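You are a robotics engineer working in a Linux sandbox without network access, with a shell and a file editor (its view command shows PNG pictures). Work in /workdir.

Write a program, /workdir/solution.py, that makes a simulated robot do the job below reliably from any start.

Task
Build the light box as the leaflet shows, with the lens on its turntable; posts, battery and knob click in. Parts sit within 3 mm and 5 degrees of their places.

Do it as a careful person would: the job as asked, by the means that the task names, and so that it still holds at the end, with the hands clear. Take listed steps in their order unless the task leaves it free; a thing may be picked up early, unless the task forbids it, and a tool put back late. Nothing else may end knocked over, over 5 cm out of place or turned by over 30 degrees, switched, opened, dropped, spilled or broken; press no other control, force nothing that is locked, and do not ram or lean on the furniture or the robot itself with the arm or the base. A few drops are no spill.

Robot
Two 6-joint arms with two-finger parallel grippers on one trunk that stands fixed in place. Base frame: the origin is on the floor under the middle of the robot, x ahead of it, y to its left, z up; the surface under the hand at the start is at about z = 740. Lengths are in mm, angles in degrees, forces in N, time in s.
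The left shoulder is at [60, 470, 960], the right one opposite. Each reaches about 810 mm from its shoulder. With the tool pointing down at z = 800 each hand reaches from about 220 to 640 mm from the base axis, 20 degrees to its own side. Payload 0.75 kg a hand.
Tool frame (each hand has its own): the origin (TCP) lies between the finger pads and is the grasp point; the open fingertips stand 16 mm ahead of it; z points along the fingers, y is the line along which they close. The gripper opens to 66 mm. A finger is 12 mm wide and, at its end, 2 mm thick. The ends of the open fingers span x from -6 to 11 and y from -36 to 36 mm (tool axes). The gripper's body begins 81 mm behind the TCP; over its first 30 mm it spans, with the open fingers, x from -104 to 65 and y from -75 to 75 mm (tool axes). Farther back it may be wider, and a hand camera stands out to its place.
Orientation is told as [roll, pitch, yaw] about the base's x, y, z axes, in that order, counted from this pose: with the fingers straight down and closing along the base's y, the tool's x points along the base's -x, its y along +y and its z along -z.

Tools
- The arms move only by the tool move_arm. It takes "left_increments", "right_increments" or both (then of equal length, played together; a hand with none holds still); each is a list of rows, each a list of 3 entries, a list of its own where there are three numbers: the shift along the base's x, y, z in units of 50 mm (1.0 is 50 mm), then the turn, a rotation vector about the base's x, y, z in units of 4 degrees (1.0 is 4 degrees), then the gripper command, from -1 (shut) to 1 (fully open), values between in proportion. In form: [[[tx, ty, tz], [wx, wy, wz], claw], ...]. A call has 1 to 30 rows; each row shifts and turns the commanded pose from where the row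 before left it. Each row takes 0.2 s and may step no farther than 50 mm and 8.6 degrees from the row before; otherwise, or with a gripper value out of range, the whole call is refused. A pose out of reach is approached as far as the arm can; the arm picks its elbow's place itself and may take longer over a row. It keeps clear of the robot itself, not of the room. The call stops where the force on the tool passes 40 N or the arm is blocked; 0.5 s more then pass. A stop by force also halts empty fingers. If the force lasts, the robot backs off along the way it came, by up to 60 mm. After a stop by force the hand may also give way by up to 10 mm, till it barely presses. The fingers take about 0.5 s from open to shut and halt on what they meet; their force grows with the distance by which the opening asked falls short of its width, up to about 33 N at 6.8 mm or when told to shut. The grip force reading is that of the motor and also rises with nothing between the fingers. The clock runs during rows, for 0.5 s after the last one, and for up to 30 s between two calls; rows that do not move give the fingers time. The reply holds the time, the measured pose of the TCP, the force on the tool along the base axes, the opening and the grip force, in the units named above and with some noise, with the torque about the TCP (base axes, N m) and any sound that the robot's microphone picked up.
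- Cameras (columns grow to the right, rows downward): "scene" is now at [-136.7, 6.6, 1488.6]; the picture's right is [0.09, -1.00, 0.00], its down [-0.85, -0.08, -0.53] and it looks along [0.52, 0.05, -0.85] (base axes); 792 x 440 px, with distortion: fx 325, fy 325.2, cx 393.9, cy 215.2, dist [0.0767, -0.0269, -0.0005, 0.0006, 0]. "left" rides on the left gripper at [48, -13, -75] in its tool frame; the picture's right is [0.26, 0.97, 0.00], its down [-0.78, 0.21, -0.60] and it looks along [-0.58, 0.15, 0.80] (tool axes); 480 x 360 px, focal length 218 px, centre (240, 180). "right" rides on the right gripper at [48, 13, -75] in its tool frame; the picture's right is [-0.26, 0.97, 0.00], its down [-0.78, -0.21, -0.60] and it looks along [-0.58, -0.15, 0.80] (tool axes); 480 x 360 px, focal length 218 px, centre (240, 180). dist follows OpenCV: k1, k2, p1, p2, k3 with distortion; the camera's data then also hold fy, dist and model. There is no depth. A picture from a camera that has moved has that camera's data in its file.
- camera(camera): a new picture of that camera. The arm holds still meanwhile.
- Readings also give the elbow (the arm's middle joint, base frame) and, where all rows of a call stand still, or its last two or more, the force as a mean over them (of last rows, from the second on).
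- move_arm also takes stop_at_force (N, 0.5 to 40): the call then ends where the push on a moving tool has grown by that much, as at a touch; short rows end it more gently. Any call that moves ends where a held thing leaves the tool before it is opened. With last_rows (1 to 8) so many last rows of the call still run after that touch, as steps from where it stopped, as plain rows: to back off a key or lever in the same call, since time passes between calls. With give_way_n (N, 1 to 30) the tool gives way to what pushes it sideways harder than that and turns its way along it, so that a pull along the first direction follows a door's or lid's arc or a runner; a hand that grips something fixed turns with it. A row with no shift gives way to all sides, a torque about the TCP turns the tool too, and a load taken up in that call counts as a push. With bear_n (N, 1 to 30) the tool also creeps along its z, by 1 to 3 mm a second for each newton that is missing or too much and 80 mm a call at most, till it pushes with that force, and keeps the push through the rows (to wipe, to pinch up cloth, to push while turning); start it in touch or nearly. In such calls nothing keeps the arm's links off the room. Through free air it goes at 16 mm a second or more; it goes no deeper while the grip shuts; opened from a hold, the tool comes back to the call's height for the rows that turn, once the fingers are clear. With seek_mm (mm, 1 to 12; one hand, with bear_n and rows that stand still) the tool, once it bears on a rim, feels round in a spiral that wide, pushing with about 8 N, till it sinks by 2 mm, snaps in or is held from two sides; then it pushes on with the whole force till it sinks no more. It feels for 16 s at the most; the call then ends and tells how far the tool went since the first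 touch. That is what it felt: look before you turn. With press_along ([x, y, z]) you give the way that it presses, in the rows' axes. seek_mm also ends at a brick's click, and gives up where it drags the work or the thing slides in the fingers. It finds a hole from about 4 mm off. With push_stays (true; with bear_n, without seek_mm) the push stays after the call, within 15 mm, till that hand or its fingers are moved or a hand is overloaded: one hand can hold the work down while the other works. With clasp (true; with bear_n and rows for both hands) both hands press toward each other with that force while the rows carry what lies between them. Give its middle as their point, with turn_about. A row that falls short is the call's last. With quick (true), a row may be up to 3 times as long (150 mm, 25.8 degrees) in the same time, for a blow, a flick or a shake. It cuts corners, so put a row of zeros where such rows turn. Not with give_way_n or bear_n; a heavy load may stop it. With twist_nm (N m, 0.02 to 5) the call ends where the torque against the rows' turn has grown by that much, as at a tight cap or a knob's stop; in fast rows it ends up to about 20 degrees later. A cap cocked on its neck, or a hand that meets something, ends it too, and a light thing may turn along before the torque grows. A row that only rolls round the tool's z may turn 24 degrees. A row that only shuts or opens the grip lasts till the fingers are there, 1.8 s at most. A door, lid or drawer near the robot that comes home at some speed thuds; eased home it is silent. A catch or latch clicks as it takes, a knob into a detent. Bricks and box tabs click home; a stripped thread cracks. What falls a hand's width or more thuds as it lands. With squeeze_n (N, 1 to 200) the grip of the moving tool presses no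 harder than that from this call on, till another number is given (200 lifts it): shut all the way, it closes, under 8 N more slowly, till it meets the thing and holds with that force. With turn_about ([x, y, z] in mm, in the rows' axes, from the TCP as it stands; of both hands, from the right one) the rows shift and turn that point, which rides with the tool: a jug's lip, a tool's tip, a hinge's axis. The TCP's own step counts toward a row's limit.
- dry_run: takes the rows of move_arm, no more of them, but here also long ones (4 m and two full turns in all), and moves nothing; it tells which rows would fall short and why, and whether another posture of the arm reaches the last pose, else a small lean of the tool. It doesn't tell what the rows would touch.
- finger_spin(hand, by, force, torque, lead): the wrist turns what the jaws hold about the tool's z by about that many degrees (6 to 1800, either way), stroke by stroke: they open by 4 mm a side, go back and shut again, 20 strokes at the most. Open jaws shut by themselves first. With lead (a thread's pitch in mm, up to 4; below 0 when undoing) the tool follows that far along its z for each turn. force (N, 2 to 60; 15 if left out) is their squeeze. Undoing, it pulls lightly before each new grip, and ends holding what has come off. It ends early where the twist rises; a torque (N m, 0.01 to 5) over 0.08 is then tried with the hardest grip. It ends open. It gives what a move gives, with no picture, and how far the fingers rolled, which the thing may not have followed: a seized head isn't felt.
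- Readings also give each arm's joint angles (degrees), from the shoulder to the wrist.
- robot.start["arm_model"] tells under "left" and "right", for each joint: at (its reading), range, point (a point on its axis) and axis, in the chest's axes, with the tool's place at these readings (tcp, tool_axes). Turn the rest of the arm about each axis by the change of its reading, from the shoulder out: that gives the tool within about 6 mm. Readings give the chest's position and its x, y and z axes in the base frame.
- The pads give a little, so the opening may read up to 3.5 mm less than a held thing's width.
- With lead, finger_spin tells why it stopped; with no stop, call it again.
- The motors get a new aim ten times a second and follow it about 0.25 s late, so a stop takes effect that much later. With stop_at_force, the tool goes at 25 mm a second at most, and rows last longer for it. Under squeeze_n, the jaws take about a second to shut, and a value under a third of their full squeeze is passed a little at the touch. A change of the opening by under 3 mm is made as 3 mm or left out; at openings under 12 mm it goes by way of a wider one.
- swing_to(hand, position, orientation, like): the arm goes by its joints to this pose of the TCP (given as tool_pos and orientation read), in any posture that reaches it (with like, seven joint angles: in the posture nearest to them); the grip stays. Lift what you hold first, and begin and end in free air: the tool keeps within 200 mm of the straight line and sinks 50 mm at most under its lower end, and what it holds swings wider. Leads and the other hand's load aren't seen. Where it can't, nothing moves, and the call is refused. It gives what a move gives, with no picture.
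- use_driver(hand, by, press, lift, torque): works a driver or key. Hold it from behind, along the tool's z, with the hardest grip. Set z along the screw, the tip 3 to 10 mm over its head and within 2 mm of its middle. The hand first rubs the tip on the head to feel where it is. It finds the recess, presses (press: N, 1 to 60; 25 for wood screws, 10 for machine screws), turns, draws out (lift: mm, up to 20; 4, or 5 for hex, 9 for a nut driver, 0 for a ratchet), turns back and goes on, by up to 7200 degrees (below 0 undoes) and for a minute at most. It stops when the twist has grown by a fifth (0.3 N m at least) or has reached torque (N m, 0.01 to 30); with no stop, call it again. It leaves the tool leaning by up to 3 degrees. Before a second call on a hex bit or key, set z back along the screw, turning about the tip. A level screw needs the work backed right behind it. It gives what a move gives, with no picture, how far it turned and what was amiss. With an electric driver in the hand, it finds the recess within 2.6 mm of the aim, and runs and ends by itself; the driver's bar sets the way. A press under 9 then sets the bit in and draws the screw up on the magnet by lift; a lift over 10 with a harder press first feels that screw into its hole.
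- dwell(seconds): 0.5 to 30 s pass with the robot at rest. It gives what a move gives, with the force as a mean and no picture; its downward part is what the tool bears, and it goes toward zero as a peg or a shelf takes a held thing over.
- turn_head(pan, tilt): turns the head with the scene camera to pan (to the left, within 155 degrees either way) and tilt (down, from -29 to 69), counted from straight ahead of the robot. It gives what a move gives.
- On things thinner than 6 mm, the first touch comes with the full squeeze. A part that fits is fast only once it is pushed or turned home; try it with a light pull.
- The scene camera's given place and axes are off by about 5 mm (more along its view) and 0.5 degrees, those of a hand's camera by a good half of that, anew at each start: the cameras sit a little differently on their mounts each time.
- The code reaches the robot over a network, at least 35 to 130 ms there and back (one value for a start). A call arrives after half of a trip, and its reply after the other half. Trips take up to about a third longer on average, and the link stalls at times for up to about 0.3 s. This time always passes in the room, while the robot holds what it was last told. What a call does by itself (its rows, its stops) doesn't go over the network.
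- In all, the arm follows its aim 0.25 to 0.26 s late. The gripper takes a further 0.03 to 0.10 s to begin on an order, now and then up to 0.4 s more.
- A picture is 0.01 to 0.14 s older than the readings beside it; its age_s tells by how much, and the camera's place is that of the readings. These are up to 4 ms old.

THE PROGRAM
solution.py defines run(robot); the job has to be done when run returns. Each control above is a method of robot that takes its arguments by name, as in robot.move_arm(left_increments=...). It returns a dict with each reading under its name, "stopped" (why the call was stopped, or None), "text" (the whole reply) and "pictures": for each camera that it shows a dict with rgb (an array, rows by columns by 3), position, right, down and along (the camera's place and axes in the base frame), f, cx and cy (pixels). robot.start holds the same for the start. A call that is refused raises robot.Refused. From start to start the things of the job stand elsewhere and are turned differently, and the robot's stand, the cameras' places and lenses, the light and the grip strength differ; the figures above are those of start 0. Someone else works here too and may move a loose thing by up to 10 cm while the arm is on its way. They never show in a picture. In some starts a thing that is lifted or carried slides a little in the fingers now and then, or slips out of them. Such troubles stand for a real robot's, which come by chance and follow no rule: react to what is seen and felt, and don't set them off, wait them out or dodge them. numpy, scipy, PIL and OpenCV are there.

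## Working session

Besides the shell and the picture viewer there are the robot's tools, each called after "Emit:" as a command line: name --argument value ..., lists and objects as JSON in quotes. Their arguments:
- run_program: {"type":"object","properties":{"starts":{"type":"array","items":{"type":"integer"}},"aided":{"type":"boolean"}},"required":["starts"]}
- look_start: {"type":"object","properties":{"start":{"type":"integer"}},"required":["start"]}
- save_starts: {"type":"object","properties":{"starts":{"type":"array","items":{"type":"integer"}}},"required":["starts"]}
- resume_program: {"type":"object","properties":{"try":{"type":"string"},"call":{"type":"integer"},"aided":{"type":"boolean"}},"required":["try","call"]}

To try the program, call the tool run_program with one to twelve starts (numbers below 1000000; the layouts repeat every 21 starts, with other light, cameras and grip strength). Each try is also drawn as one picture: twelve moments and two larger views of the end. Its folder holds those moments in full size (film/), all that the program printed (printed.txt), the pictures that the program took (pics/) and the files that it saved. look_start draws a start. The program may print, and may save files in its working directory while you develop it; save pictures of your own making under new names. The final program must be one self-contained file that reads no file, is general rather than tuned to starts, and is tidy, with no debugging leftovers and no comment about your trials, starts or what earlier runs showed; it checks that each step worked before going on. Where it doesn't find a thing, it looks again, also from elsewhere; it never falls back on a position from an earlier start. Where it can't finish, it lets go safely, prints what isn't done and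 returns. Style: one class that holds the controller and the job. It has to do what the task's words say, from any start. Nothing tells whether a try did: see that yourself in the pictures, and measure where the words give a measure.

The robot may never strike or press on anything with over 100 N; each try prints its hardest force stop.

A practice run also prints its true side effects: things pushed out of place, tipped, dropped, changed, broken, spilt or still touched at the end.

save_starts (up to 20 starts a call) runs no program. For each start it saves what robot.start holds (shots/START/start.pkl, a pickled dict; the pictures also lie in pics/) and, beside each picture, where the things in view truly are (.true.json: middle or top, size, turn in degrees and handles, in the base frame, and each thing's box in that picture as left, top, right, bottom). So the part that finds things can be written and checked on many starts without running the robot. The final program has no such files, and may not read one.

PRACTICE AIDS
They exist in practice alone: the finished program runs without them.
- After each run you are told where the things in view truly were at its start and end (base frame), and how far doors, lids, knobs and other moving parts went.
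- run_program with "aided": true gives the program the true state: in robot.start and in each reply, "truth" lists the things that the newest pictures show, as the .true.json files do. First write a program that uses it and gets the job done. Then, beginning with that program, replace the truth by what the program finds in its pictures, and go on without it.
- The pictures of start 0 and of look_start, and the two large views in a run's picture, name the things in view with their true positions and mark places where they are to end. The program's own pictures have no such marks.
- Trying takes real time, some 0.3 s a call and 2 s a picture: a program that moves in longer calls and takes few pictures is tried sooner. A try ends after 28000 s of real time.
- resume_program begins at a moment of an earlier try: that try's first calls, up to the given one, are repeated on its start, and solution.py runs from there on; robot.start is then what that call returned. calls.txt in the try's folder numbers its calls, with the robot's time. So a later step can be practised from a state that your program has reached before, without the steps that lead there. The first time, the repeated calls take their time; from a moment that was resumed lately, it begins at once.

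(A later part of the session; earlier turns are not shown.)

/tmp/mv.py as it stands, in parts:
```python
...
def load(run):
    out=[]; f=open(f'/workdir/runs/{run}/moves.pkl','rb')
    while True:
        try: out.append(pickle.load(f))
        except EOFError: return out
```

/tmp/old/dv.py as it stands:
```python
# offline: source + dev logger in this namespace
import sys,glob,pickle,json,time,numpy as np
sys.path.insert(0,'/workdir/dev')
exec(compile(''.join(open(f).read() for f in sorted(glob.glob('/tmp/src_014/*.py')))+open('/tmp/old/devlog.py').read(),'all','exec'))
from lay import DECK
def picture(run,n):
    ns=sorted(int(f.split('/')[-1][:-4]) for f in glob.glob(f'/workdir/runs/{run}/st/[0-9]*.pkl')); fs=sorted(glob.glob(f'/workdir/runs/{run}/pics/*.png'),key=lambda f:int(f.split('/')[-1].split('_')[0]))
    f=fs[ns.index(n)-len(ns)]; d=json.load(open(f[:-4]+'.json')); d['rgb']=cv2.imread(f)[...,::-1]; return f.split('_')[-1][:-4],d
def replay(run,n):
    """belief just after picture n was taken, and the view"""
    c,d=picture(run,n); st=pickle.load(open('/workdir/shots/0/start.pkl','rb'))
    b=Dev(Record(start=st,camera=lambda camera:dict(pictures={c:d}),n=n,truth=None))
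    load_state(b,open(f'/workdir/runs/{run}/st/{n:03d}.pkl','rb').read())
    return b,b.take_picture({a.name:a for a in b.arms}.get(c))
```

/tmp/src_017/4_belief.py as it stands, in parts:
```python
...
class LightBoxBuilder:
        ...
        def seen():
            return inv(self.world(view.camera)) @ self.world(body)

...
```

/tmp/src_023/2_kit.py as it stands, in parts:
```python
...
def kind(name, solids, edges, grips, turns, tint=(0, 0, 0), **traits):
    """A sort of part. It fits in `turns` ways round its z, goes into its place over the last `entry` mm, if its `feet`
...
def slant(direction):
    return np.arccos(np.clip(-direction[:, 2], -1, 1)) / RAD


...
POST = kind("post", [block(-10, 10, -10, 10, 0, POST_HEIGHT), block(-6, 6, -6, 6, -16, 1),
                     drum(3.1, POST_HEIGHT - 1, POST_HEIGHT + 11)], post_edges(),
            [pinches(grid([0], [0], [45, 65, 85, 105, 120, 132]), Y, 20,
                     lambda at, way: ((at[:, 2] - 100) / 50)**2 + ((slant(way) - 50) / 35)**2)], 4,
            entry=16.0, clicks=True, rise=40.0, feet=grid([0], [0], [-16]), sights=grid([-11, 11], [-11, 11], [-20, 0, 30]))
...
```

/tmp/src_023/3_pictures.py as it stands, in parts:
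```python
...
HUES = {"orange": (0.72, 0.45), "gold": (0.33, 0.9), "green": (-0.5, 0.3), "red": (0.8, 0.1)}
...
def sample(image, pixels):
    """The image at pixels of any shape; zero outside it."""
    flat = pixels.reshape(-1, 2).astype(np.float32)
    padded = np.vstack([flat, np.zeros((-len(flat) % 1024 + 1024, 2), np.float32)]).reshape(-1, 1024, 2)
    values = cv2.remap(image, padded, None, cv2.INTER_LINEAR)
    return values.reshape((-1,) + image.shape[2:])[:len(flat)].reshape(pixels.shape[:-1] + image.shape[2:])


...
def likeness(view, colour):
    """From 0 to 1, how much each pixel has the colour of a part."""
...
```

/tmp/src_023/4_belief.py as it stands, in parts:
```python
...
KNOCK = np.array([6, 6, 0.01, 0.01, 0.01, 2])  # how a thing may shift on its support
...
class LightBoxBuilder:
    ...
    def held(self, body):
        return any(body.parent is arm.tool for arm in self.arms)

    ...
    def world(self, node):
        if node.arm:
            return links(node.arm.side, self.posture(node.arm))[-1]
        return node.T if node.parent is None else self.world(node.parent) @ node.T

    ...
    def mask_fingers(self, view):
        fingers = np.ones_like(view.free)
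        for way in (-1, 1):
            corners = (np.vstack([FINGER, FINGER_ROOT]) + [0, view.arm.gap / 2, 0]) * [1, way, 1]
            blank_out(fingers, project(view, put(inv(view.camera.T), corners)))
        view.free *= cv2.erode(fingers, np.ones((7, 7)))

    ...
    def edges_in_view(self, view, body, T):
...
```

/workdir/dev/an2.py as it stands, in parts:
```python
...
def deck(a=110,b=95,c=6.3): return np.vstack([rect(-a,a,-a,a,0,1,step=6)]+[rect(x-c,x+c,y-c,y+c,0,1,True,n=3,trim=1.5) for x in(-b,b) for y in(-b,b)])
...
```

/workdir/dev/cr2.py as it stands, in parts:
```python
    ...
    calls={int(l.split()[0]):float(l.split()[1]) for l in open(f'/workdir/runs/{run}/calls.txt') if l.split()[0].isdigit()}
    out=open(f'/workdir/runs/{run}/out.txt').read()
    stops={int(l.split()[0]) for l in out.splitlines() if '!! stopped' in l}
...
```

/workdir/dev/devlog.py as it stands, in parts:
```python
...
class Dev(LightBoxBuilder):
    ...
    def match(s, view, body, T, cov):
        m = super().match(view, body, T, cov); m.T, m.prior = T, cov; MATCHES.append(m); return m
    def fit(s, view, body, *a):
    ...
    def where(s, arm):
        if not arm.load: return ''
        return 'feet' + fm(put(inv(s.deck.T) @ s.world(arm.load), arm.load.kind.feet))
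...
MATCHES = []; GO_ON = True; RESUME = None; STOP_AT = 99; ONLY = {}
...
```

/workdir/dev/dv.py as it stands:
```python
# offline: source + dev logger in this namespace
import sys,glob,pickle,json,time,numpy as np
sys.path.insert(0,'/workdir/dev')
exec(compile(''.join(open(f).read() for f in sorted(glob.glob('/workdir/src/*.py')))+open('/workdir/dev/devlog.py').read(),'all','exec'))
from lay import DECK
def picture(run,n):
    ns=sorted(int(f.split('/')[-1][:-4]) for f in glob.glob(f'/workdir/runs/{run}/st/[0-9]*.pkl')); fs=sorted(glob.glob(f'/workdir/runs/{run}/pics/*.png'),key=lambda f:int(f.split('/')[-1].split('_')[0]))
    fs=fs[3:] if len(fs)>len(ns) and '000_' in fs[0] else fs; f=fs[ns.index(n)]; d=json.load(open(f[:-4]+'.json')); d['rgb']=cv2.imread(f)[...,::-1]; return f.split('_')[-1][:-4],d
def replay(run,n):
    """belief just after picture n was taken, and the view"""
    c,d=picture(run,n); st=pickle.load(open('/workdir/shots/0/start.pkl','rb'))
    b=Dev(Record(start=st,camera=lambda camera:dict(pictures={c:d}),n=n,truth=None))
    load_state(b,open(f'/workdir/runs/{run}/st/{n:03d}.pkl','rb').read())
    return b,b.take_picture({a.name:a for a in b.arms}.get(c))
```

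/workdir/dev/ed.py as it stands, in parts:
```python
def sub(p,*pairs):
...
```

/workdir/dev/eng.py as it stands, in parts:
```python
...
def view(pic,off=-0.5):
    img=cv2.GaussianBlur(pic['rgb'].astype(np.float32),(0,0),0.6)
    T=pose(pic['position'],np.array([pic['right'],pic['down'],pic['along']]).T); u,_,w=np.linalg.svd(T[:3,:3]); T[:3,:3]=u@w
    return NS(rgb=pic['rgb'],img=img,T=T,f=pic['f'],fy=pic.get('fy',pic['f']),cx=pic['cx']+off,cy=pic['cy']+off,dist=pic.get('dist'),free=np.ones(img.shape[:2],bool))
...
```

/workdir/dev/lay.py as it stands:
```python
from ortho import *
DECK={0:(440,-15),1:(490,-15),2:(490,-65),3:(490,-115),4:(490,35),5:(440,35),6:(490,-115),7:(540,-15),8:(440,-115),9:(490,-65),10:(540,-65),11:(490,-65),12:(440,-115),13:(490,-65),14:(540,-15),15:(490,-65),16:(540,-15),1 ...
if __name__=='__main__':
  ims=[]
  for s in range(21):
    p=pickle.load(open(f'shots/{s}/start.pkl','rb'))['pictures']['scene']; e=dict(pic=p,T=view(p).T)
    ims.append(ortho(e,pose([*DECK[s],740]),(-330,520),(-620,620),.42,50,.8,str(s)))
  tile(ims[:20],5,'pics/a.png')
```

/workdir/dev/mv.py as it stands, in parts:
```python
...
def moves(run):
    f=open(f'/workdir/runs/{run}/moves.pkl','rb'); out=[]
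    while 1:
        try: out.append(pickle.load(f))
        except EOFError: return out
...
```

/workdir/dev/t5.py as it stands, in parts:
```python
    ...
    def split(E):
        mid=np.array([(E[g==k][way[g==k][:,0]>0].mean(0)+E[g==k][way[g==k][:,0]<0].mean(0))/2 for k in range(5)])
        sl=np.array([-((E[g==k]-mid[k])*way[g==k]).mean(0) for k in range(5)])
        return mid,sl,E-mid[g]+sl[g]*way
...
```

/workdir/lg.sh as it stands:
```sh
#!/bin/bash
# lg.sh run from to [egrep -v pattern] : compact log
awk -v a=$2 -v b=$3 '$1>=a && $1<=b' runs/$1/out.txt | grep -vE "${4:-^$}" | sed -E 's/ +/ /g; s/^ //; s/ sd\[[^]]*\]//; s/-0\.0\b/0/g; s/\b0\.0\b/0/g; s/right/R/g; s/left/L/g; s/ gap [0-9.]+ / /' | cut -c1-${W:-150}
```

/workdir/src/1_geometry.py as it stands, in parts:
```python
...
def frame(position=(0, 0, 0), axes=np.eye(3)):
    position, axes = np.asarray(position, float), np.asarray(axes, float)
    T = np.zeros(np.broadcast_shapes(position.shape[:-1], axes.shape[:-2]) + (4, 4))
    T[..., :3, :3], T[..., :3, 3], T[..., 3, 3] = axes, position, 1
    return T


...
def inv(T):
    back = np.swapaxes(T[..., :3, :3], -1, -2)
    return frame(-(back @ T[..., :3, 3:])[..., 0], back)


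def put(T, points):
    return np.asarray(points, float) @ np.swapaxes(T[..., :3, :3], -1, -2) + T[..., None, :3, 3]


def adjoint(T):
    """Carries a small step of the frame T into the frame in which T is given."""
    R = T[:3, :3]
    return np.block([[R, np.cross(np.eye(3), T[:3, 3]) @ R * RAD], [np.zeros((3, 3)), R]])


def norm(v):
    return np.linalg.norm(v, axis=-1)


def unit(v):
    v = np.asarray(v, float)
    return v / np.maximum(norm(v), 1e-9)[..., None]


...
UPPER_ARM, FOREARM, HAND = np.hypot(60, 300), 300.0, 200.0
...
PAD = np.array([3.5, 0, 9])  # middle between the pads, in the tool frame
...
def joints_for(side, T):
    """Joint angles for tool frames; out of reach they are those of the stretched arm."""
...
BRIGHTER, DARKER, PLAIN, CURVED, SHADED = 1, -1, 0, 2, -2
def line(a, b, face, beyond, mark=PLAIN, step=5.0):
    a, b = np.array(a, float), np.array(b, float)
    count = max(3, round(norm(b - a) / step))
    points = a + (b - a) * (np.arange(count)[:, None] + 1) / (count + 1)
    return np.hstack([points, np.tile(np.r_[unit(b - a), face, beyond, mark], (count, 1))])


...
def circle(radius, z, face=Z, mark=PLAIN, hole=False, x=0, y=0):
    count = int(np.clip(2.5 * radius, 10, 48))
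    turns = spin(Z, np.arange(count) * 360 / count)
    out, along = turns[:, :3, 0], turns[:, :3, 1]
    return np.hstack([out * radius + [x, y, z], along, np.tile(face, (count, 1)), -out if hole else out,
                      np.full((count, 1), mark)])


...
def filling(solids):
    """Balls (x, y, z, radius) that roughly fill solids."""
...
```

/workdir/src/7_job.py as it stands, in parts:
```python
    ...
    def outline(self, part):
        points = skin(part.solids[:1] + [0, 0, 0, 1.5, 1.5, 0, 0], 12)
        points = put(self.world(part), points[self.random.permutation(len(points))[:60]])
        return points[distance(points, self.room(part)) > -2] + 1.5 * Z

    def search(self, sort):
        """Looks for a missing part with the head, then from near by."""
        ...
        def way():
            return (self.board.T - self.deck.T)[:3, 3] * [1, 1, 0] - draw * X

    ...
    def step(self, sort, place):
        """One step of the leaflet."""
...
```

```bash
cd /workdir; W=130 ./lg.sh 023_start97 436 458 "deck n" | head -42; echo; W=130 ./lg.sh 023_start104 158 172 "deck n" | head -30; echo;  W=130 ./lg.sh 023_start104 333 345 "deck n" | head -24
```

```text
436 778 fit R post n173 met0.83 chi7 [0.7 -2.0 -0.7 -0.8 -0.1 -0.3] err[0.1 0.3 1.1] t0
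436 778 MEASURED post [1.0 1.1 0.9] sure True clicked True
436 778 ===== 7 post deck [456.0 -69.7 770.7 -0.1 0 6.5]
436 778 > pick cost1.4 pad[-0 -0 105] way[0.00 0.61 -0.79]
436 778 way L [51 39 68 -23 103 -38] 2
438 783 fit L post n128 met0.75 chi5 [0.3 -0.1 -2.0 0.2 -0.1 0.5] err[-0.2 0.4 1.7] t0
439 784 slide L [387.9 190.2 903.8] short [-0.1 -0.4 -0.6] F [2 -3 -1] 
440 785 steer L err [-0.2 -0.4 0.9] F [4 -5 -1] 
441 787 steer L err [1.0 -0.4 -0.3] F [5 -5 -2] 
442 788 gap L 0 -> 19.2
443 790 slide L [388.1 210.9 917.0] short [-1.2 -1.1 0.3] F [1 -1 -3] feet[-33.3 296.3 20.4]
444 790 fit L post n30 met0.56 chi3 [0.9 0.4 -1.9 0.4 -0.8 0.2] err[1.1 0.3 33.4] t1
444 790 > insert L
444 790 way L [71 34 75 -39 67 -88] 3
445 793 !! stopped in row 9 (L hand): the held thing L the tool; the commanded pose is now the measured one 
445 793 ## TROUBLE the L arm was stopped: stopped in row 9 (L hand): the held thing L the tool; the commanded pose is now the meas
445 793 > recover
445 793 ===== 7 post deck [456.0 -70.3 770.6 -0.1 0 6.5]
445 793 > examine post
445 793 way L [64 15 130 -73 48 97] 3
447 800 gap L 66.0 -> 66.0
448 800 fit L post n116 met0.29 REJECT chi7 [4.9 2.4 5.5 0.1 1.1 3.5] err[-8.3 19.5 -2.2] t15
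448 800 way L [53 38 75 -26 92 145] 3
450 806 fit L post n131 met0.71 chi45 [0.3 -2.8 -1.2 11.1 7.0 -3.4] err[0 2.2 -5.2] t15
450 806 > pick cost1.5 pad[0 -0 105] way[0.50 0.00 -0.87]
451 808 gap L 36.0 -> 36.0
451 808 way L [52 13 104 -28 58 60] 4
453 814 fit L post n115 met0.63 chi8 [-1.1 0.7 0.5 1.2 0 0] err[2.4 0.8 -4.9] t13
454 816 slide L [385.3 187.9 909.5] short [1.0 -0.2 1.2] F [-2 3 0] 
455 816 steer L err [1.4 0.5 0.2] F [-3 3 -0] 
456 818 steer L err [-1.9 1.1 -1.2] F [1 -1 2] 
457 819 gap L 0 -> 19.5
458 821 slide L [398.7 193.3 918.9] short [1.5 -0.8 -0.3] F [0 -0 -3] feet[-36.9 296.9 23.3]

158 279 steer R err [-1.0 0.9 0.9] F [-4 -5 -0] 
159 280 steer R err [0.2 0.6 0.5] F [-4 -5 0] 
160 281 gap R 0 -> 19.6
161 283 slide R [381.1 -3.9 922.1] short [1.9 7.2 32.7] F [3 4 -26] feet[-75.6 149.3 -11.1]
162 283 fit R post n98 met0.26 REJECT chi6 [2.5 -3.9 2.1 -1.5 -1.5 -0.2] err[-3.6 -8.9 8.9] t3
162 283 > insert R
162 283 way R [28 23 91 -19 40 37] 3
163 285 !! stopped in row 6 (R hand): the arm was blocked; the commanded pose is now the measured one 
163 285 ## TROUBLE the R arm was stopped: stopped in row 6 (R hand): the arm was blocked; the commanded pose is now the measured o
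163 285 > recover
163 285 ===== 4 post deck [454.1 -164.3 768.9 0.1 0 2.4]
163 285 > insert R
163 285 way R [28 23 91 -19 40 37] 3
164 288 !! stopped in row 9 (R hand): the arm was blocked; the commanded pose is now the measured one 
164 288 ## TROUBLE the R arm was stopped: stopped in row 9 (R hand): the arm was blocked; the commanded pose is now the measured o
164 288 > recover
164 288 ===== 4 post deck [454.1 -164.3 768.9 0.1 0 2.4]
164 288 > insert R
164 288 way R [28 23 91 -19 40 37] 3
165 290 !! stopped in row 8 (R hand): the arm was blocked; the commanded pose is now the measured one 
165 290 ## TROUBLE the R arm was stopped: stopped in row 8 (R hand): the arm was blocked; the commanded pose is now the measured o
165 290 > recover
165 290 ===== 4 post deck [454.1 -164.3 768.9 0.1 0 2.4]
165 290 > examine post
165 290 way R [42 31 87 41 49 -76] 3
166 292 !! stopped in row 4 (R hand): the held thing L the tool; the commanded pose is now the measured one 
166 292 ## TROUBLE the R arm was stopped: stopped in row 4 (R hand): the held thing L the tool; the commanded pose is now the meas
166 292 > recover
166 292 ===== 4 post deck [454.1 -164.3 768.9 0.1 0 2.4]
166 292 > examine post

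333 587 fit L backdrop n100 met0.36 REJECT chi11 [-2.1 1.1 3.2 0.2 -0.8 -2.6] err[1.6 0.9 19.6] t0
334 587 fit R backdrop n115 met0.48 chi5 [1.1 -2.1 0 -0.5 1.4 0.9] err[2.8 3.6 19.5] t0
334 587 MEASURED backdrop [3.8 21.0 1.8] sure True clicked False
334 587 > recover
334 587 ===== 8 backdrop deck [452.5 -166.0 768.3 0.1 0 2.6]
334 587 > pick cost2.4 pad[-12 -0 125] way[0.71 -0.00 -0.71]
334 587 way R [14 35 69 45 72 87] 3
336 591 fit R backdrop n68 met0.71 BOLD(0.60) chi0 [-0.7 0.5 -0.3 0 0 -0.8] err[2.4 2.9 19.3] t0
337 592 slide R [551.1 -203.4 943.1] short [0 0.4 0.9] F [1 1 1] 
338 593 steer R err [-0.7 0.2 -1.6] F [1 0 2] 
339 595 steer R err [-1.1 -1.3 -0.1] F [-1 -1 1] 
340 596 gap R 0 -> 1.6
341 598 !! stopped in row 6 (R hand): the held thing L the tool; the commanded pose is now the measured one 
341 598 ## TROUBLE the R arm was stopped: stopped in row 6 (R hand): the held thing L the tool; the commanded pose is now the meas
341 598 > recover
341 598 ===== 8 backdrop deck [452.5 -166.0 768.3 0.1 0 2.6]
341 598 > examine backdrop
342 603 way R [18 32 79 43 56 88] None
342 603 way R [43 42 46 -18 81 144] 3
344 609 gap R 66.0 -> 66.0
345 609 fit R backdrop n134 met0.81 chi6 [4.3 4.5 -4.3 0 0.5 -0.9] err[-2.1 8.0 15.1] t0
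345 609 > pick cost2.2 pad[-12 -0 125] way[0.61 -0.00 -0.79]
```

```bash
cd /workdir; ls runs/023_start97/pics | head -8; ls runs/023_start97/pics | wc -l; head -c 600 runs/023_start97/calls.txt; echo; cat runs/023_start97/pics/$(ls runs/023_start97/pics | grep json | sed -n 20p) | head -c 900; du -sh runs; df -h /workdir | tail -1; sed -n '/^def line/,/^def arrange/p' src/1_geometry.py | head -90
```

```text
000_left.json
000_left.png
000_right.json
000_right.png
000_scene.json
000_scene.png
005_scene.json
005_scene.png
560
1 3.0 s move_arm
2 5.8 s move_arm
3 7.0 s turn_head
4 7.1 s camera
5 7.7 s camera
6 20.3 s move_arm
7 20.4 s camera
8 27.4 s move_arm
9 29.0 s move_arm
10 29.1 s camera
11 36.0 s move_arm
12 36.1 s camera
13 42.9 s move_arm
14 46.9 s move_arm
15 50.4 s move_arm
16 50.5 s camera
17 56.9 s move_arm
18 57.0 s camera
19 64.2 s move_arm
20 70.9 s move_arm
21 75.3 s move_arm
22 75.3 s camera
23 82.4 s move_arm
24 85.0 s move_arm
25 85.1 s camera
26 92.7 s move_arm
27 93.5 s move_arm
28 93.6 s camera
29 95.1 s move_arm
30 96.2 s move_arm
31 97.6 s move_arm
32 99.2 s move_arm
33 100.8 s move_arm
34 10
{"position": [424.6, -92.5, 903.8], "right": [-0.5188, 0.8541, -0.0387], "down": [0.5435, 0.3645, 0.7562], "along": [0.6599, 0.3712, -0.6532], "f": 217.8, "cx": 240.0, "cy": 180.0, "age_s": 0.036}3.8G	runs
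/dev/vda        252G  5.4G   76G   7% /
def line(a, b, face, beyond, mark=PLAIN, step=5.0):
    a, b = np.array(a, float), np.array(b, float)
    count = max(3, round(norm(b - a) / step))
    points = a + (b - a) * (np.arange(count)[:, None] + 1) / (count + 1)
    return np.hstack([points, np.tile(np.r_[unit(b - a), face, beyond, mark], (count, 1))])


def rim(x0, x1, y0, y1, z, face=Z, mark=PLAIN, hole=False, step=5.0):
    corners = [(x0, y0, z), (x1, y0, z), (x1, y1, z), (x0, y1, z), (x0, y0, z)]
    return np.vstack([line(a, b, face, -out if hole else out, mark, step)
                      for a, b, out in zip(corners, corners[1:], (-Y, X, Y, -X))])


def box_edges(x, y, z0, z1, step=5.0):
    uprights = [line((a * x, b * y, z0), (a * x, b * y, z1), a * X, b * Y, step=step) for a in (-1, 1) for b in (-1, 1)]
    return np.vstack([rim(-x, x, -y, y, z1, step=step), rim(-x, x, -y, y, z0, -Z, step=step)] + uprights)


def circle(radius, z, face=Z, mark=PLAIN, hole=False, x=0, y=0):
    count = int(np.clip(2.5 * radius, 10, 48))
    turns = spin(Z, np.arange(count) * 360 / count)
    out, along = turns[:, :3, 0], turns[:, :3, 1]
    return np.hstack([out * radius + [x, y, z], along, np.tile(face, (count, 1)), -out if hole else out,
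                      np.full((count, 1), mark)])


def barrel(radius, z0, z1, x=0, y=0):
    rows = []
    for turn in spin(Z, np.arange(0, 360, 15)):
        out, along = turn[:3, 0], turn[:3, 1] * np.tan(7.5 * RAD)
        foot = out * radius + [x, y, 0]
        rows.append(line(foot + z0 * Z, foot + z1 * Z, unit(out + along), unit(out - along), CURVED, 3))
    return np.vstack(rows)


def moved(T, edges):
    turned = [edges[:, k:k + 3] @ T[:3, :3].T for k in (3, 6, 9)]
    return np.hstack([put(T, edges[:, :3])] + turned + [edges[:, 12:]])


def block(x0, x1, y0, y1, z0, z1):
    return (x0 + x1) / 2, (y0 + y1) / 2, (z0 + z1) / 2, (x1 - x0) / 2, (y1 - y0) / 2, (z1 - z0) / 2, 0


def drum(radius, z0, z1, x=0, y=0):
    return x, y, (z0 + z1) / 2, radius, radius, (z1 - z0) / 2, 1


def filling(solids):
    """Balls (x, y, z, radius) that roughly fill solids."""
    balls = []
    for solid in solids:
        half, least = solid[3:6], solid[3:6].min()
        ranges = [np.linspace(least - h, h - least, 1 + int(np.ceil((h - least) / 10))) for h in half]
        centres = grid(*ranges)
        if solid[6]:
            centres[:, :2] *= np.minimum(1, (half[0] - least) / np.maximum(norm(centres[:, :2]), 1e-6))[:, None]
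        balls.append(np.c_[centres + solid[:3], np.full(len(centres), 1.15 * least)])
    return np.vstack(balls)


def arrange(placed):
```

```bash
cd /workdir; grep -n "PLAIN\b.*=\|SHADED" src/1_geometry.py | head -4; grep -n -B3 "PLAIN, " src/1_geometry.py | head -12; cat dev/ed.py; grep -n "^HOVER\|^STAND_OFF\|HOVER, \|SPARE\|_JOINTS" src/1_geometry.py; for s in 86 92 100; do grep -B4 "## TROUBLE the .* can't go straight" runs/023_start$s/out.txt | sed -E 's/ +/ /g; s/ sd\[[^]]*\]//' | cut -c1-130 | head -22; done
```

```text
229:BRIGHTER, DARKER, PLAIN, CURVED, SHADED = 1, -1, 0, 2, -2
232:def line(a, b, face, beyond, mark=PLAIN, step=5.0):
239:def rim(x0, x1, y0, y1, z, face=Z, mark=PLAIN, hole=False, step=5.0):
250:def circle(radius, z, face=Z, mark=PLAIN, hole=False, x=0, y=0):
226-# the first face is brighter or darker than what lies beyond, either may be, or the edge shows only in outline,
227-# as on a curved surface, or only as a dark outline. A solid is a middle, half sizes, and whether it is round.
228-
229:BRIGHTER, DARKER, PLAIN, CURVED, SHADED = 1, -1, 0, 2, -2
230-
231-
232:def line(a, b, face, beyond, mark=PLAIN, step=5.0):
--
236-    return np.hstack([points, np.tile(np.r_[unit(b - a), face, beyond, mark], (count, 1))])
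237-
238-
239:def rim(x0, x1, y0, y1, z, face=Z, mark=PLAIN, hole=False, step=5.0):
def sub(p,*pairs):
    p='/workdir/src/'+[f for f in __import__('os').listdir('/workdir/src') if f.startswith(str(p))][0] if isinstance(p,int) else p
    s=open(p).read()
    for a,b in pairs:
        if isinstance(a,tuple):
            assert s.count(a[0])==1,(p,a,s.count(a[0])); i=s.index(a[0]); j=s.index(a[1],i+1) if a[1] else len(s); s=s[:i]+b+s[j:]
        else:
            assert s.count(a)==1,(p,a,s.count(a)); s=s.replace(a,b)
    open(p,'w').write(s)
96:LOWEST_JOINTS = np.array([-60, -90, 24, -168, 11, -168])
97:HIGHEST_JOINTS = np.array([150, 68.6, 160, 168, 116, 168])
98:SPARE = np.array([1, 0.3, 1, 1, 1, 1])  # share of a leeway by which each joint may pass these limits
105:STAND_OFF = 45.0
106:HOVER = 17.0
 426 808 fit right post n21 met1.00 chi0 [0.0 -0.1 -0.0 0.0 -0.0 -0.0] err[-0.7 -0.2 -0.0] t0
 426 808 fit right post n60 met0.93 chi1 [-0.0 -0.2 0.1 -0.0 -0.0 -0.0] err[0.2 -0.4 0.2] t0
 426 808 fit right backdrop n80 met0.93 chi8 [0.2 0.0 -0.0 0.5 0.0 0.1] err[-0.1 -0.2 -0.4] t1
 426 808 uncertainty 0.38
 426 808 ## TROUBLE the left arm can't go straight there
--
 607 1100 bear 6 feet[-86.1 95.7 1.0 87.9 97.0 0.9] F [-2 3 8] gap 2.1
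 608 1102 steer left err [-1.9 1.8 4.5 -2.0 4.3 -0.0] F [-9 14 4] feet[-88.9 96.8 2.5 85.0 99.3 -2.0]
 610 1102 fit right deck n59 met0.95 chi0 [0.0 -0.0 0.0 -0.0 0.0 0.0] 
 610 1102 fit right diffuser n71 met0.53 chi9 [-12.1 0.2 -5.1 -0.1 3.3 0.3] err[-8.6 1.7 -7.5] t0
 611 1104 ## TROUBLE the left arm can't go straight there
 614 1083 bear 12 feet[-86.6 94.5 0.9 87.4 94.4 2.6] F [-2 -4 16] gap 1.9
 615 1084 steer right err [-4.1 -0.3 5.7 -4.2 -5.7 -0.6] F [-13 -18 8] feet[-91.0 94.8 3.7 82.8 89.4 -2.6]
 617 1085 fit left deck n33 met0.95 BOLD(0.06) chi1 [-2.2 3.0 -0.0 -0.0 -0.0 -1.3] 
 617 1085 fit left diffuser n104 met0.89 chi2 [2.9 -0.5 0.6 -0.4 -0.8 -0.1] err[-1.7 -5.5 -1.4] t0
 618 1086 ## TROUBLE the right arm can't go straight there
--
 627 1113 fit left post UNSEEN
 627 1113 fit left post n52 met0.75 chi1 [0.8 0.0 0.7 -0.1 0.1 0.1] err[-1.2 0.5 0.1] t0
 627 1113 fit left post n75 met0.95 chi2 [0.1 -0.7 -0.1 0.1 -0.0 0.2] err[0.7 0.7 0.3] t0
 627 1113 fit left diffuser n85 met0.91 chi8 [0.7 -0.2 -1.0 0.1 0.2 0.1] err[2.0 0.7 -0.1] t5
 627 1113 ## TROUBLE the right arm can't go straight there
 204 409 slide right [441.4 117.9 929.4] short [-0.3 0.5 -0.3] F [-7 -9 -0] gap 36.0 
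 205 410 steer right err [-0.5 0.0 0.4] F [-6 -7 1] 
 206 412 steer right err [-0.6 -0.3 -0.3] F [-7 -9 0] 
 207 413 gap right 0 -> 19.4
 207 413 ## TROUBLE the right arm can't go straight there
--
 212 429 way left [56 31 136 -138 58 72] 4
 215 440 fit left deck n168 met0.88 chi5 [1.5 1.2 0.7 -0.1 -0.1 0.3] 
 215 440 fit left post n96 met0.69 chi12 [-0.4 -1.1 0.3 0.5 -0.4 -0.4] err[-0.8 -0.1 1.7] t1
 215 440 uncertainty 0.53
 215 440 ## TROUBLE the right arm can't go straight there
--
 256 517 slide right [442.9 116.7 928.1] short [0.1 0.6 0.7] F [-8 -8 -1] gap 36.0 
 257 518 steer right err [0.3 -1.2 -1.0] F [-8 -8 -0] 
 258 519 steer right err [-0.8 -3.6 2.0] F [-4 -4 2] 
 259 520 gap right 0 -> 19.0
 259 520 ## TROUBLE the right arm can't go straight there
--
 322 652 steer right err [1.4 2.7 3.8] F [-7 -8 0] feet[-26.5 168.2 -5.0]
 323 653 steer right err [1.4 2.7 5.9] F [3 3 2] feet[-26.5 168.2 -5.1]
 324 654 bear 6 feet[-27.2 167.2 -5.5] F [2 3 8] gap 19.4
 325 655 bear 12 feet[-27.3 165.9 -5.4] F [5 4 15] gap 19.4
```

```bash
cd /workdir; sed -n 90,200p src/1_geometry.py
```

```text
# ---------------------------------------------------------------- the robot

UPPER_ARM, FOREARM, HAND = np.hypot(60, 300), 300.0, 200.0
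ELBOW_KINK = np.arctan2(60, 300) / RAD
LOWEST_JOINTS = np.array([-60, -90, 24, -168, 11, -168])
HIGHEST_JOINTS = np.array([150, 68.6, 160, 168, 116, 168])
SPARE = np.array([1, 0.3, 1, 1, 1, 1])  # share of a leeway by which each joint may pass these limits
JOINT_AXES = (Z, Y, Y, Z, Y, Z)
LEVERS = np.array([9, 9, 7, 3.5, 4, 2.5])  # mm that a degree of each joint moves the hand
STIFFNESS = np.array([1.35, 4.5, 6.5, 2, 2.2, 1])  # N m per degree
WIDEST = 66.0
PAD = np.array([3.5, 0, 9])  # middle between the pads, in the tool frame
TIP = np.array([4, 0, 16.5])
STAND_OFF = 45.0
HOVER = 17.0
PARKED = np.array([12.0, -21, 113, 0, 88, 12])


def links(side, q):
    """The frames of the six joints; the last one is the tool's."""
    waist = shift(60, -470 * side, 960) @ spin(Z, side * q[..., 0])
    shoulder = waist @ spin(Y, q[..., 1])
    elbow = shoulder @ shift(60, 0, 300) @ spin(Y, q[..., 2])
    roll = elbow @ shift(z=FOREARM) @ spin(Z, side * q[..., 3])
    wrist = roll @ spin(Y, q[..., 4])
    return waist, shoulder, elbow, roll, wrist, wrist @ spin(Z, side * q[..., 5]) @ shift(z=HAND)


def joints_for(side, T):
    """Joint angles for tool frames; out of reach they are those of the stretched arm."""
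    wrist = T[..., :3, 3] - HAND * T[..., :3, 2] - [60, -470 * side, 960]
    reach = np.clip(norm(wrist), 20, UPPER_ARM + FOREARM - 1e-3)
    azimuth = np.arctan2(wrist[..., 1], wrist[..., 0]) / RAD
    pitch = np.arctan2(norm(wrist[..., :2]), wrist[..., 2]) / RAD
    lift = np.arccos((UPPER_ARM**2 + reach**2 - FOREARM**2) / (2 * UPPER_ARM * reach)) / RAD
    bend = np.arccos((reach**2 - UPPER_ARM**2 - FOREARM**2) / (2 * UPPER_ARM * FOREARM)) / RAD
    M = spin(Y, lift - pitch - bend) @ spin(Z, -azimuth) @ T
    return np.stack([side * azimuth, pitch - lift - ELBOW_KINK, bend + ELBOW_KINK,
                     side * np.arctan2(M[..., 1, 2], M[..., 0, 2]) / RAD,
                     np.arccos(np.clip(M[..., 2, 2], -1, 1)) / RAD,
                     side * np.arctan2(M[..., 2, 1], -M[..., 2, 0]) / RAD], -1)


def joint_steps(side, q, into):
    """The step of the frame `into` that a degree of each joint makes, as columns."""
    back = inv(into)
    return np.stack([adjoint(back @ link)[:, 3:] @ axis * (side if axis is Z else 1)
                     for link, axis in zip(links(side, q), JOINT_AXES)], 1)


def outreach(q):
    """How far the wrist stands out from the shoulder, which has to bear it."""
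    return (UPPER_ARM * np.sin((q[..., 1] + ELBOW_KINK) * RAD) + FOREARM * np.sin((q[..., 1] + q[..., 2]) * RAD))[..., None]


def slack(q):
    """Half the band in which friction holds each joint."""
    return [0.14, 0, 0.47, 0.2, 0.26, 0.1] + outreach(q) * [0, 0.00195, 0, 0, 0, 0]


def sag(q):
    """How far the middle of that band lies from the joint's order."""
    return outreach(q) * [0, 0.0022, 0.0014, 0, 0, 0]


def order_for(side, T):
    """The middles of the joints' bands when the tool is told to be at T."""
    q = joints_for(side, T)
    return q + sag(q + sag(q + sag(q)))


def strides(side, q):
    """The steps between postures, as shares of the most that one row may take."""
    tools = links(side, q)[-1]
    steps = untwist(inv(tools[:-1]) @ tools[1:])
    return np.maximum(norm(steps[:, :3]) / 50, norm(steps[:, 3:]) / 8.6)


def paced(side, path):
    """One posture for each row along a path of postures, slow near its corners."""
    rows = []
    for a, b in zip(path, path[1:]):
        q = np.linspace(a, b, 41)
        steps = strides(side, q)
        gone = np.cumsum(steps)
        speed = np.minimum(0.2 + 0.8 * np.minimum(gone, gone[-1] - gone), 0.72)
        times = np.maximum(steps / speed, np.abs(b - a).max() / 360)
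        times = np.r_[0, np.cumsum(times + 1e-6)]
        shares = np.interp(np.linspace(0, times[-1], 1 + int(np.ceil(times[-1])))[1:], times, np.linspace(0, 1, 41))
        rows.append(a + shares[:, None] * (b - a))
    return np.vstack(rows)


def camera_mount(side):
    axes = [[-0.2561 * side, -0.7759, -0.5767], [0.9666, -0.2055 * side, -0.1528 * side], [0, -0.5965, 0.8026]]
    return frame([48.3, 12.8 * side, -74.5], Rotation.from_matrix(axes).as_matrix())


def hand_balls(side):
    """Balls that fill the shut hand: x, y, z, radius, and the way that each goes as it opens."""
    balls = []
    for z in (15, 10.5, 4, -4, -14, -27, -43, -60):
        back = (16.5 - z) / 66
        radius = 1 + 12 * back
        balls += [(x, way * (6 * back + radius), z, radius, way)
                  for x in (-1 - 24 * back + radius, 9 + 13 * back - radius) for way in (-1, 1)]
    balls += [(x, way * (3 + 5 * back), 16.5 - 66 * back, 3, way) for way in (-1, 1)
              for back in (0.45, 0.6, 0.75, 0.9, 1.05) for x in (2 - 24 * back, 6 + 13 * back)]
    balls += [(17, 20 * way, -66, 17, way) for way in (-1, 1)]
```

```bash
cd /workdir/dev; python3 - <<'E'
from ed import sub
sub(1,('''def joints_for(side, T):
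    """Joint angles for tool frames; out of reach they are those of the stretched arm."""''','''def joints_for(side, T, longest=UPPER_ARM + FOREARM - 1e-3):
    """Joint angles for tool frames; out of reach they are those of the arm stretched to its longest."""'''),
 ("np.clip(norm(wrist), 20, UPPER_ARM + FOREARM - 1e-3)","np.clip(norm(wrist), 20, longest)"),
 ("BRIGHTER, DARKER, PLAIN, CURVED, SHADED = 1, -1, 0, 2, -2","BRIGHTER, DARKER, PLAIN, CURVED, SHADED, HUED = 1, -1, 0, 2, -2, 3"),
 (("def box_edges(","def circle("),'''def box_edges(x, y, z0, z1, step=5.0, long_step=5.0):
    """The edges of a block; those along x have a step of their own."""
    edges = [line((a * x, b * y, z0), (a * x, b * y, z1), a * X, b * Y, step=step) for a in (-1, 1) for b in (-1, 1)]
    for z, face in ((z1, Z), (z0, -Z)):
        edges += [line((-x, b * y, z), (x, b * y, z), face, b * Y, step=long_step) for b in (-1, 1)]
        edges += [line((a * x, -y, z), (a * x, y, z), face, a * X, step=step) for a in (-1, 1)]
    return np.vstack(edges)


'''))
sub(2,("def kind(name, solids, edges, grips, turns, tint=(0, 0, 0), **traits):","def kind(name, solids, edges, grips, turns, **traits):"),
 ("defaults = dict(colour=None, clicks=False,","defaults = dict(colour=None, tint=traits.get(\"colour\"), clicks=False,"),
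 (" balls=filling(solids), tint=unit(tint),"," balls=filling(solids),"),
 ("[box_edges(half_length, half_width, 0, height)] + holes","[box_edges(half_length, half_width, 0, height, 2.5, 9)] + holes"),
 ("np.arange(-84, 85, 12), [0], [10])","np.arange(-48, 49, 12), [0], [10])"),
 ("(at[:, 0] / 35)**2 + (slant(way) / 60)**2","(at[:, 0] / 25)**2 + (slant(way) / 60)**2"),
 ("[box_edges(89, 1.5, 0, 137, 6)]","[box_edges(89, 1.5, 0, 137, 6, 6)]"),
 (", 24, (-1, -1, -1),\n                 colour=\"dark\"",", 24,\n                 colour=\"dark\""),
 (", 24, (-1, -1, -1),\n            colour=\"red ring\"",", 24,\n            colour=\"red ring\""),
 (", 24, (1, -0.3, -0.7),",", 24,"),(", 1, (-1, 0.6, -0.4),",", 1,"),
 ("tint=(-1, -0.2, 0.6))","tint=\"blue\")"),("tint=(-1, -1, -1), colour=\"dark\", under=POST","colour=\"dark\", under=POST"),
 ("tint=(0.6, 0.2, -1), colour=\"gold\"","colour=\"gold\""))
sub(3,('"red": (0.8, 0.1)}','"red": (0.8, 0.1), "blue": (-0.27, -0.28)}'),
 ("and the step in colour expected that way.","and the sort of step in colour expected that way."),
 ("    return pixels, across, np.where(by_mark[:, None], np.sign(edges[:, 12:]) * unit([1, 1, 1]), outline[:, None] * tint)",
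  "    by_tint = HUED if tint in HUES else DARKER if tint else PLAIN\n    return pixels, across, np.where(by_mark, np.sign(edges[:, 12]), outline * by_tint)"),
 (("def contrast(","def pixel_steps"),'''def contrast(difference, hue, expected):
    """The size of steps in colour and in a body's hue; below zero where they go against what is expected."""
    size = norm(difference) / np.sqrt(3)
    return np.select([expected == PLAIN, expected == HUED], [size, size * np.clip(2 * hue, -1, 1)], expected * difference.mean(-1))


'''),
 ("offsets = np.arange(-reach - 1, reach + 1.01, 0.5)","offsets = np.arange(-reach - 2.5, reach + 2.51, 0.5)"),
 ("sample(view.image, where + k * along[:, None])","sample(view.layers, where + k * along[:, None])"),
 ("strength = contrast(profile[:, 2:] - profile[:, :-2], expected[:, None])","strength = contrast(profile[:, 5:-3, :3] - profile[:, 3:-5, :3], profile[:, 8:, 3] - profile[:, :-8, 3], expected[:, None])"),
 ("offsets[2:-2] / (0.8 * reach)","offsets[5:-5] / (0.8 * reach)"),("offsets[best[1] + 2]","offsets[best[1] + 5]"),
 ("    best, scale = np.zeros((1, 6)), 1.3\n","    best, scale, axes = np.zeros((1, 6)), 1.3, unit(np.linalg.inv(root).T)\n"),
 ("image = cv2.GaussianBlur(view.image, (0, 0), blur)","image = cv2.GaussianBlur(view.layers, (0, 0), blur)"),
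 ("        tries = np.vstack([best, best[random.integers(len(best), size=count)] + scale * random.normal(size=(count, 6))])\n",
  "        moves = scale * random.normal(size=(count, 6))\n        moves[:300] = axes[np.arange(300) % 6] * 1.5 * random.normal(size=(300, 1))\n        tries = np.vstack([best, best[random.integers(len(best), size=count)] + moves])\n"),
 ("count = 2500 if spread * scale > 4 else 700","count = 2500 if spread * scale > 4 else 900"),
 ("        step = contrast(sample(image, pixels + blur * across) - sample(image, pixels - blur * across), expected)\n",
  "        step = sample(image, pixels + blur * across) - sample(image, pixels - blur * across)\n        step = contrast(step[..., :3], step[..., 3], expected)\n"))
sub(4,("tint=np.zeros(3), fast=False","tint=None, fast=False, lean=0"),
 ("        edges = self.edges_in_view(view, body, T)\n        if len(edges) >= 12:\n            step = search",
  "        edges = self.edges_in_view(view, body, T)\n        view.layers = np.dstack([view.image, likeness(view, body.tint) if body.tint in HUES else 0 * view.free])\n        if len(edges) >= 12:\n            step = search"),
 (("        if self.held(body):\n            carry = adjoint","        return carry @ carry.T"),'''        if self.held(body):
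            short = min(2, 40 / body.solids[0, 3:6].max())
            carry = adjoint(inv(body.T) @ frame(PAD)) * [7.5, 0.8, 7.5, 2 * short, max(7.5, 13 * short), 2 * short]
        else:
            carry = adjoint(frame(axes=body.T[:3, :3].T)) * (KNOCK + body.lean * np.array([0, 0, 0.4, 1, 1, 0]))
'''))
E
cat > /workdir/dev/reg.py <<'E'
"""reg.py old|new names runs : replays recorded fits (no detect in that picture); writes /tmp/reg_<tag>.pkl"""
import sys,glob,pickle,re
tag=sys.argv[1]; names=sys.argv[2].split(','); runs=sys.argv[3:]
src=open('/workdir/dev/dv.py').read()
if tag=='old': src=src.replace('/workdir/src/','/tmp/src_023/')
exec(src)
log=lambda *a:None
out={}
for run in runs:
    L=open(f'/workdir/runs/{run}/out.txt').read().split('\n'); det={int(l.split()[0]) for l in L if ' detect ' in l}; seen=set()
    for l in L:
        m=re.match(r'\s*(\d+)\s+\d+\s+fit (left|right) ([a-z ]+?) n(\d+) met([\d.]+)',l)
        if not m or m[3] not in names or int(m[1]) in det or (m[1],m[3]) in seen: continue
        n=int(m[1]); seen.add((m[1],m[3])); b,v=replay(run,n); b.mask_fingers(v)
        for p in b.nodes:
            p.lean=0
            if tag!='old': p.tint=p.kind.tint if hasattr(p,'kind') else None
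        b.fit(v,b.deck); ps=[p for p in b.parts if p.name==m[3]]; eye=b.world(v.camera)
        if not ps: continue
        p=min(ps,key=lambda p:norm(put(b.world(p),[p.kind.middle])[0]-put(eye,[[0,0,150]])[0])-500*b.held(p))
        c0=put(b.world(p),[p.kind.middle])[0]; met=b.fit(v,p,0); mm=next((x for x in MATCHES if x.met==met),MATCHES[0])
        e=re.search(r'err\[(.*?)\]',l)
        out[run,n,m[3]]=dict(met=met,first=MATCHES[0].met,bold=mm is not MATCHES[0],c=put(inv(b.deck.T)@b.world(p),[p.kind.middle])[0],held=b.held(p),own=p.parent is v.arm.tool,
            logerr=e and np.array(e[1].split(),float),logmet=float(m[5]),n=len(b.edges_in_view(v,p,inv(eye)@b.world(p))),tilt=float(slant(unit(c0-eye[:3,3])[None])[0]))
pickle.dump(out,open(f'/tmp/reg_{tag}.pkl','wb'))
E
cd /workdir/dev; export OMP_NUM_THREADS=1 OPENBLAS_NUM_THREADS=1; R="023_start102 023_start100 023_start89 023_start92 023_start97 023_start86"; time (python3 reg.py old "knob,battery,light bar,backdrop,rail" $R > /tmp/a.txt 2>&1 & python3 reg.py new "knob,battery,light bar,backdrop,rail" $R > /tmp/b.txt 2>&1; wait); tail -3 /tmp/a.txt /tmp/b.txt
```

```text
real	1m36.336s
user	2m41.495s
sys	0m7.845s
tail: option used in invalid context -- 3
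```

```bash
cd /workdir/dev; cat /tmp/a.txt /tmp/b.txt | tail -5; cat > cmp.py <<'E'
import pickle,numpy as np,sys
o,n=(pickle.load(open(f'/tmp/reg_{t}.pkl','rb')) for t in ('old','new'))
for name in sorted({k[2] for k in n}):
  for run in sorted({k[0] for k in n})+['']:
    ks=[k for k in n if k[2]==name and run in k[0] and k in o]
    if not ks or (run and name not in sys.argv[1:]): continue
    f=lambda d:'met %s <.45:%d bold %d'%(np.percentile([d[k]['met'] for k in ks],[10,25,50,75]).round(2),sum(d[k]['met']<.45 for k in ks),sum(d[k]['bold'] for k in ks))
    good=[k for k in ks if o[k]['logerr'] is not None and np.linalg.norm(o[k]['logerr'][:2])<2]
    print(name,run[-3:],len(ks),'| old',f(o),'| new',f(n),'| moved>2 of good: %d/%d'%(sum(np.linalg.norm(o[k]['c']-n[k]['c'])>2 for k in good),len(good)))
E
python3 cmp.py knob battery rail
```

```text
backdrop  127 | old met [0.57 0.75 0.86 0.93] <.45:5 bold 10 | new met [0.71 0.82 0.91 0.96] <.45:2 bold 12 | moved>2 of good: 2/79
battery 100 22 | old met [0.42 0.48 0.67 0.78] <.45:4 bold 3 | new met [0.68 0.75 0.82 0.9 ] <.45:0 bold 5 | moved>2 of good: 2/15
battery 102 33 | old met [0.23 0.43 0.73 0.87] <.45:9 bold 10 | new met [0.69 0.8  0.91 0.95] <.45:2 bold 7 | moved>2 of good: 3/20
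battery t86 16 | old met [0.3  0.48 0.7  0.84] <.45:4 bold 1 | new met [0.78 0.81 0.84 0.91] <.45:0 bold 1 | moved>2 of good: 1/15
battery t89 7 | old met [0.64 0.67 0.69 0.83] <.45:0 bold 0 | new met [0.68 0.75 0.82 0.95] <.45:0 bold 0 | moved>2 of good: 0/7
battery t92 16 | old met [0.35 0.66 0.77 0.84] <.45:2 bold 1 | new met [0.58 0.79 0.87 0.91] <.45:1 bold 0 | moved>2 of good: 0/16
battery t97 11 | old met [0.59 0.63 0.69 0.93] <.45:1 bold 2 | new met [0.79 0.83 0.87 0.96] <.45:0 bold 1 | moved>2 of good: 1/10
battery  105 | old met [0.32 0.53 0.71 0.85] <.45:20 bold 17 | new met [0.68 0.79 0.87 0.94] <.45:3 bold 14 | moved>2 of good: 7/83
knob 100 10 | old met [0.71 0.73 0.8  0.9 ] <.45:0 bold 0 | new met [0.69 0.8  0.88 0.92] <.45:0 bold 0 | moved>2 of good: 0/6
knob 102 5 | old met [0.21 0.25 0.25 0.31] <.45:5 bold 0 | new met [0.51 0.55 0.59 0.59] <.45:0 bold 0 | moved>2 of good: 0/5
knob t86 2 | old met [0.79 0.8  0.82 0.83] <.45:0 bold 0 | new met [0.82 0.85 0.89 0.94] <.45:0 bold 0 | moved>2 of good: 0/2
knob t89 12 | old met [0.71 0.76 0.85 0.87] <.45:0 bold 2 | new met [0.7  0.79 0.82 0.85] <.45:0 bold 3 | moved>2 of good: 0/8
knob t92 11 | old met [0.67 0.72 0.89 0.95] <.45:0 bold 1 | new met [0.7  0.77 0.89 0.96] <.45:0 bold 2 | moved>2 of good: 1/7
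knob t97 18 | old met [0.74 0.77 0.82 0.88] <.45:0 bold 1 | new met [0.75 0.79 0.87 0.93] <.45:0 bold 2 | moved>2 of good: 1/17
knob  58 | old met [0.64 0.73 0.81 0.89] <.45:5 bold 4 | new met [0.67 0.76 0.84 0.92] <.45:0 bold 7 | moved>2 of good: 2/45
light bar  81 | old met [0.74 0.78 0.89 0.96] <.45:0 bold 4 | new met [0.73 0.82 0.88 0.96] <.45:0 bold 3 | moved>2 of good: 2/64
rail 100 53 | old met [0.27 0.58 0.71 0.79] <.45:8 bold 6 | new met [0.23 0.51 0.66 0.73] <.45:12 bold 2 | moved>2 of good: 0/12
rail t86 47 | old met [0.69 0.74 0.83 0.89] <.45:0 bold 3 | new met [0.69 0.75 0.81 0.86] <.45:0 bold 1 | moved>2 of good: 0/35
rail t89 34 | old met [0.39 0.6  0.84 0.9 ] <.45:5 bold 4 | new met [0.35 0.51 0.84 0.88] <.45:8 bold 1 | moved>2 of good: 0/6
rail t92 25 | old met [0.78 0.85 0.89 0.92] <.45:0 bold 0 | new met [0.82 0.86 0.89 0.95] <.45:0 bold 1 | moved>2 of good: 0/21
rail t97 27 | old met [0.73 0.77 0.87 0.92] <.45:0 bold 0 | new met [0.73 0.8  0.88 0.92] <.45:0 bold 1 | moved>2 of good: 0/24
rail  186 | old met [0.55 0.71 0.83 0.9 ] <.45:13 bold 13 | new met [0.44 0.68 0.81 0.89] <.45:20 bold 6 | moved>2 of good: 0/98
```

```bash
cd /workdir/dev; python3 - <<'E'
import pickle,numpy as np
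o,n=(pickle.load(open(f'/tmp/reg_{t}.pkl','rb')) for t in ('old','new'))
for k in n:
    if k[2]=='rail' and k[0].endswith('100'):
        d=n[k]; print(k[1],'H' if d['held'] else '-','own' if d['own'] else 'oth','t%.0f n%d'%(d['tilt'],d['n']),'%.2f>%.2f'%(o[k]['met'],d['met']),'B'*d['bold'],d['logerr'],end=' | ')
E
```

```text
936 - oth t76 n90 0.95>0.90  [-3.7 -2.2 -6. ] | 942 H own t81 n45 0.81>0.85  [-2.5 -2.  -7.8] | 945 H own t82 n46 0.88>0.87  [ 1.6 -1.8 -7.3] | 948 H oth t31 n81 0.73>0.72  [ 1.5 -1.2 -7.5] | 950 H oth t47 n73 0.63>0.71 B [ 0.3 -3.  -7.6] | 952 H oth t46 n71 0.72>0.66  [-0.5 -3.  -7.3] | 956 H oth t43 n77 0.72>0.67  [-0.6 -3.5 -8.1] | 958 H oth t43 n76 0.72>0.71  [-0.6 -3.8 -9.6] | 960 H oth t42 n79 0.70>0.68  [-1.1 -4.1 -9.7] | 962 H oth t42 n78 0.73>0.65  [-2.9 -4.4 -9.4] | 964 H oth t42 n79 0.74>0.69  [-3.1 -3.7 -9.8] | 967 H own t85 n22 0.68>0.73  [-1.5 -3.7 -8.6] | 968 H oth t51 n49 0.74>0.73  [-1.5 -4.1 -9.6] | 971 H oth t77 n82 0.78>0.60  [  8.2  -9.3 -11.3] | 973 H oth t74 n82 0.88>0.40  [ -1.2 -14.3 -14.9] | 976 H oth t18 n74 0.37>0.13  [ -1.1 -14.4 -15.2] | 978 H oth t12 n61 0.16>0.15  [  1.9 -17.3  -9.7] | 980 H oth t47 n89 0.18>0.22  [  2.1 -17.8 -10. ] | 986 H oth t47 n87 0.21>0.23  [  2.3 -16.8  -8.2] | 988 H oth t47 n89 0.24>0.24  [  2.5 -16.9  -8.1] | 990 H oth t45 n89 0.26>0.36  [  2.2 -16.1  -1. ] | 994 H oth t45 n82 0.28>0.34  [  1.6 -16.5  -1.2] | 998 - oth t45 n97 0.24>0.21  [ 65.6 -87.5 150.8] | 999 - oth t84 n62 0.52>0.37  [ 65.3 -87.4 152.1] | 1001 - oth t22 n55 1.00>1.00  [ 2.3  1.1 -6. ] | 1007 H own t31 n38 0.98>1.00  [ 3.4  1.  -7.6] | 1009 H own t32 n38 1.00>1.00  [ 2.7 -0.4 -6.8] | 1012 H oth t75 n89 0.67>0.62  [ 2.9 -0.1 -8.7] | 1015 H oth t73 n109 0.60>0.53  [ 1.6 -0.6 -7.9] | 1017 H oth t75 n111 0.65>0.44  [ 1.3 -3.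  -7.4] | 1023 H oth t70 n100 0.67>0.59  [ 2.9 -4.9 -8.4] | 1025 H oth t70 n99 0.71>0.67  [ 3.5 -5.6 -9.2] | 1027 H oth t70 n101 0.65>0.65  [ 3.4 -6.  -9.2] | 1029 H oth t70 n101 0.68>0.62  [ 3.6 -6.4 -9.3] | 1032 H own t31 n49 0.97>0.20  [ 4.4 -0.1 -7.4] | 1033 H oth t75 n112 0.60>0.51  [ 1.7 -0.7 -7.6] | 1035 H oth t75 n109 0.64>0.65  [ 1.1 -0.9 -7.2] | 1038 H oth t62 n76 0.79>0.83 B [  4.   -2.6 -12.8] | 1041 H oth t74 n92 0.87>0.84  [ 5.4  0.4 -8.9] | 1043 H oth t75 n89 0.72>0.73  [ 5.3 -0.5 -8.8] | 1048 H oth t71 n93 0.72>0.74  [ 4.8 -0.4 -9.8] | 1050 H oth t70 n93 0.72>0.71  [ 3.9 -0.9 -9.7] | 1052 H oth t71 n93 0.72>0.71  [ 3.7 -0.7 -9.6] | 1055 H own t26 n42 0.95>0.95  [ 4.2 -0.2 -8.2] | 1056 H oth t75 n90 0.68>0.66  [ 3.8 -0.1 -8.9] | 1059 H oth t74 n112 0.58>0.59  [ 0.4 -0.6 -7.7] | 1061 H oth t73 n111 0.58>0.50  [ 1.  -0.5 -7.9] | 1065 H oth t69 n104 0.50>0.51  [ 0.5  0.1 -7.4] | 1067 H oth t68 n102 0.54>0.56  [ 0.2 -0.8 -7.6] | 1070 H oth t69 n104 0.49>0.54  [ 1.  -0.7 -7.4] | 1074 - oth t25 n53 0.99>0.98  [-0.3  0.4 -6.2] | 1080 H own t33 n39 1.00>0.95  [ 1.2 -0.  -7.7] | 1082 H own t33 n41 0.91>0.93  [ 1.6  0.2 -7.8] | 
```

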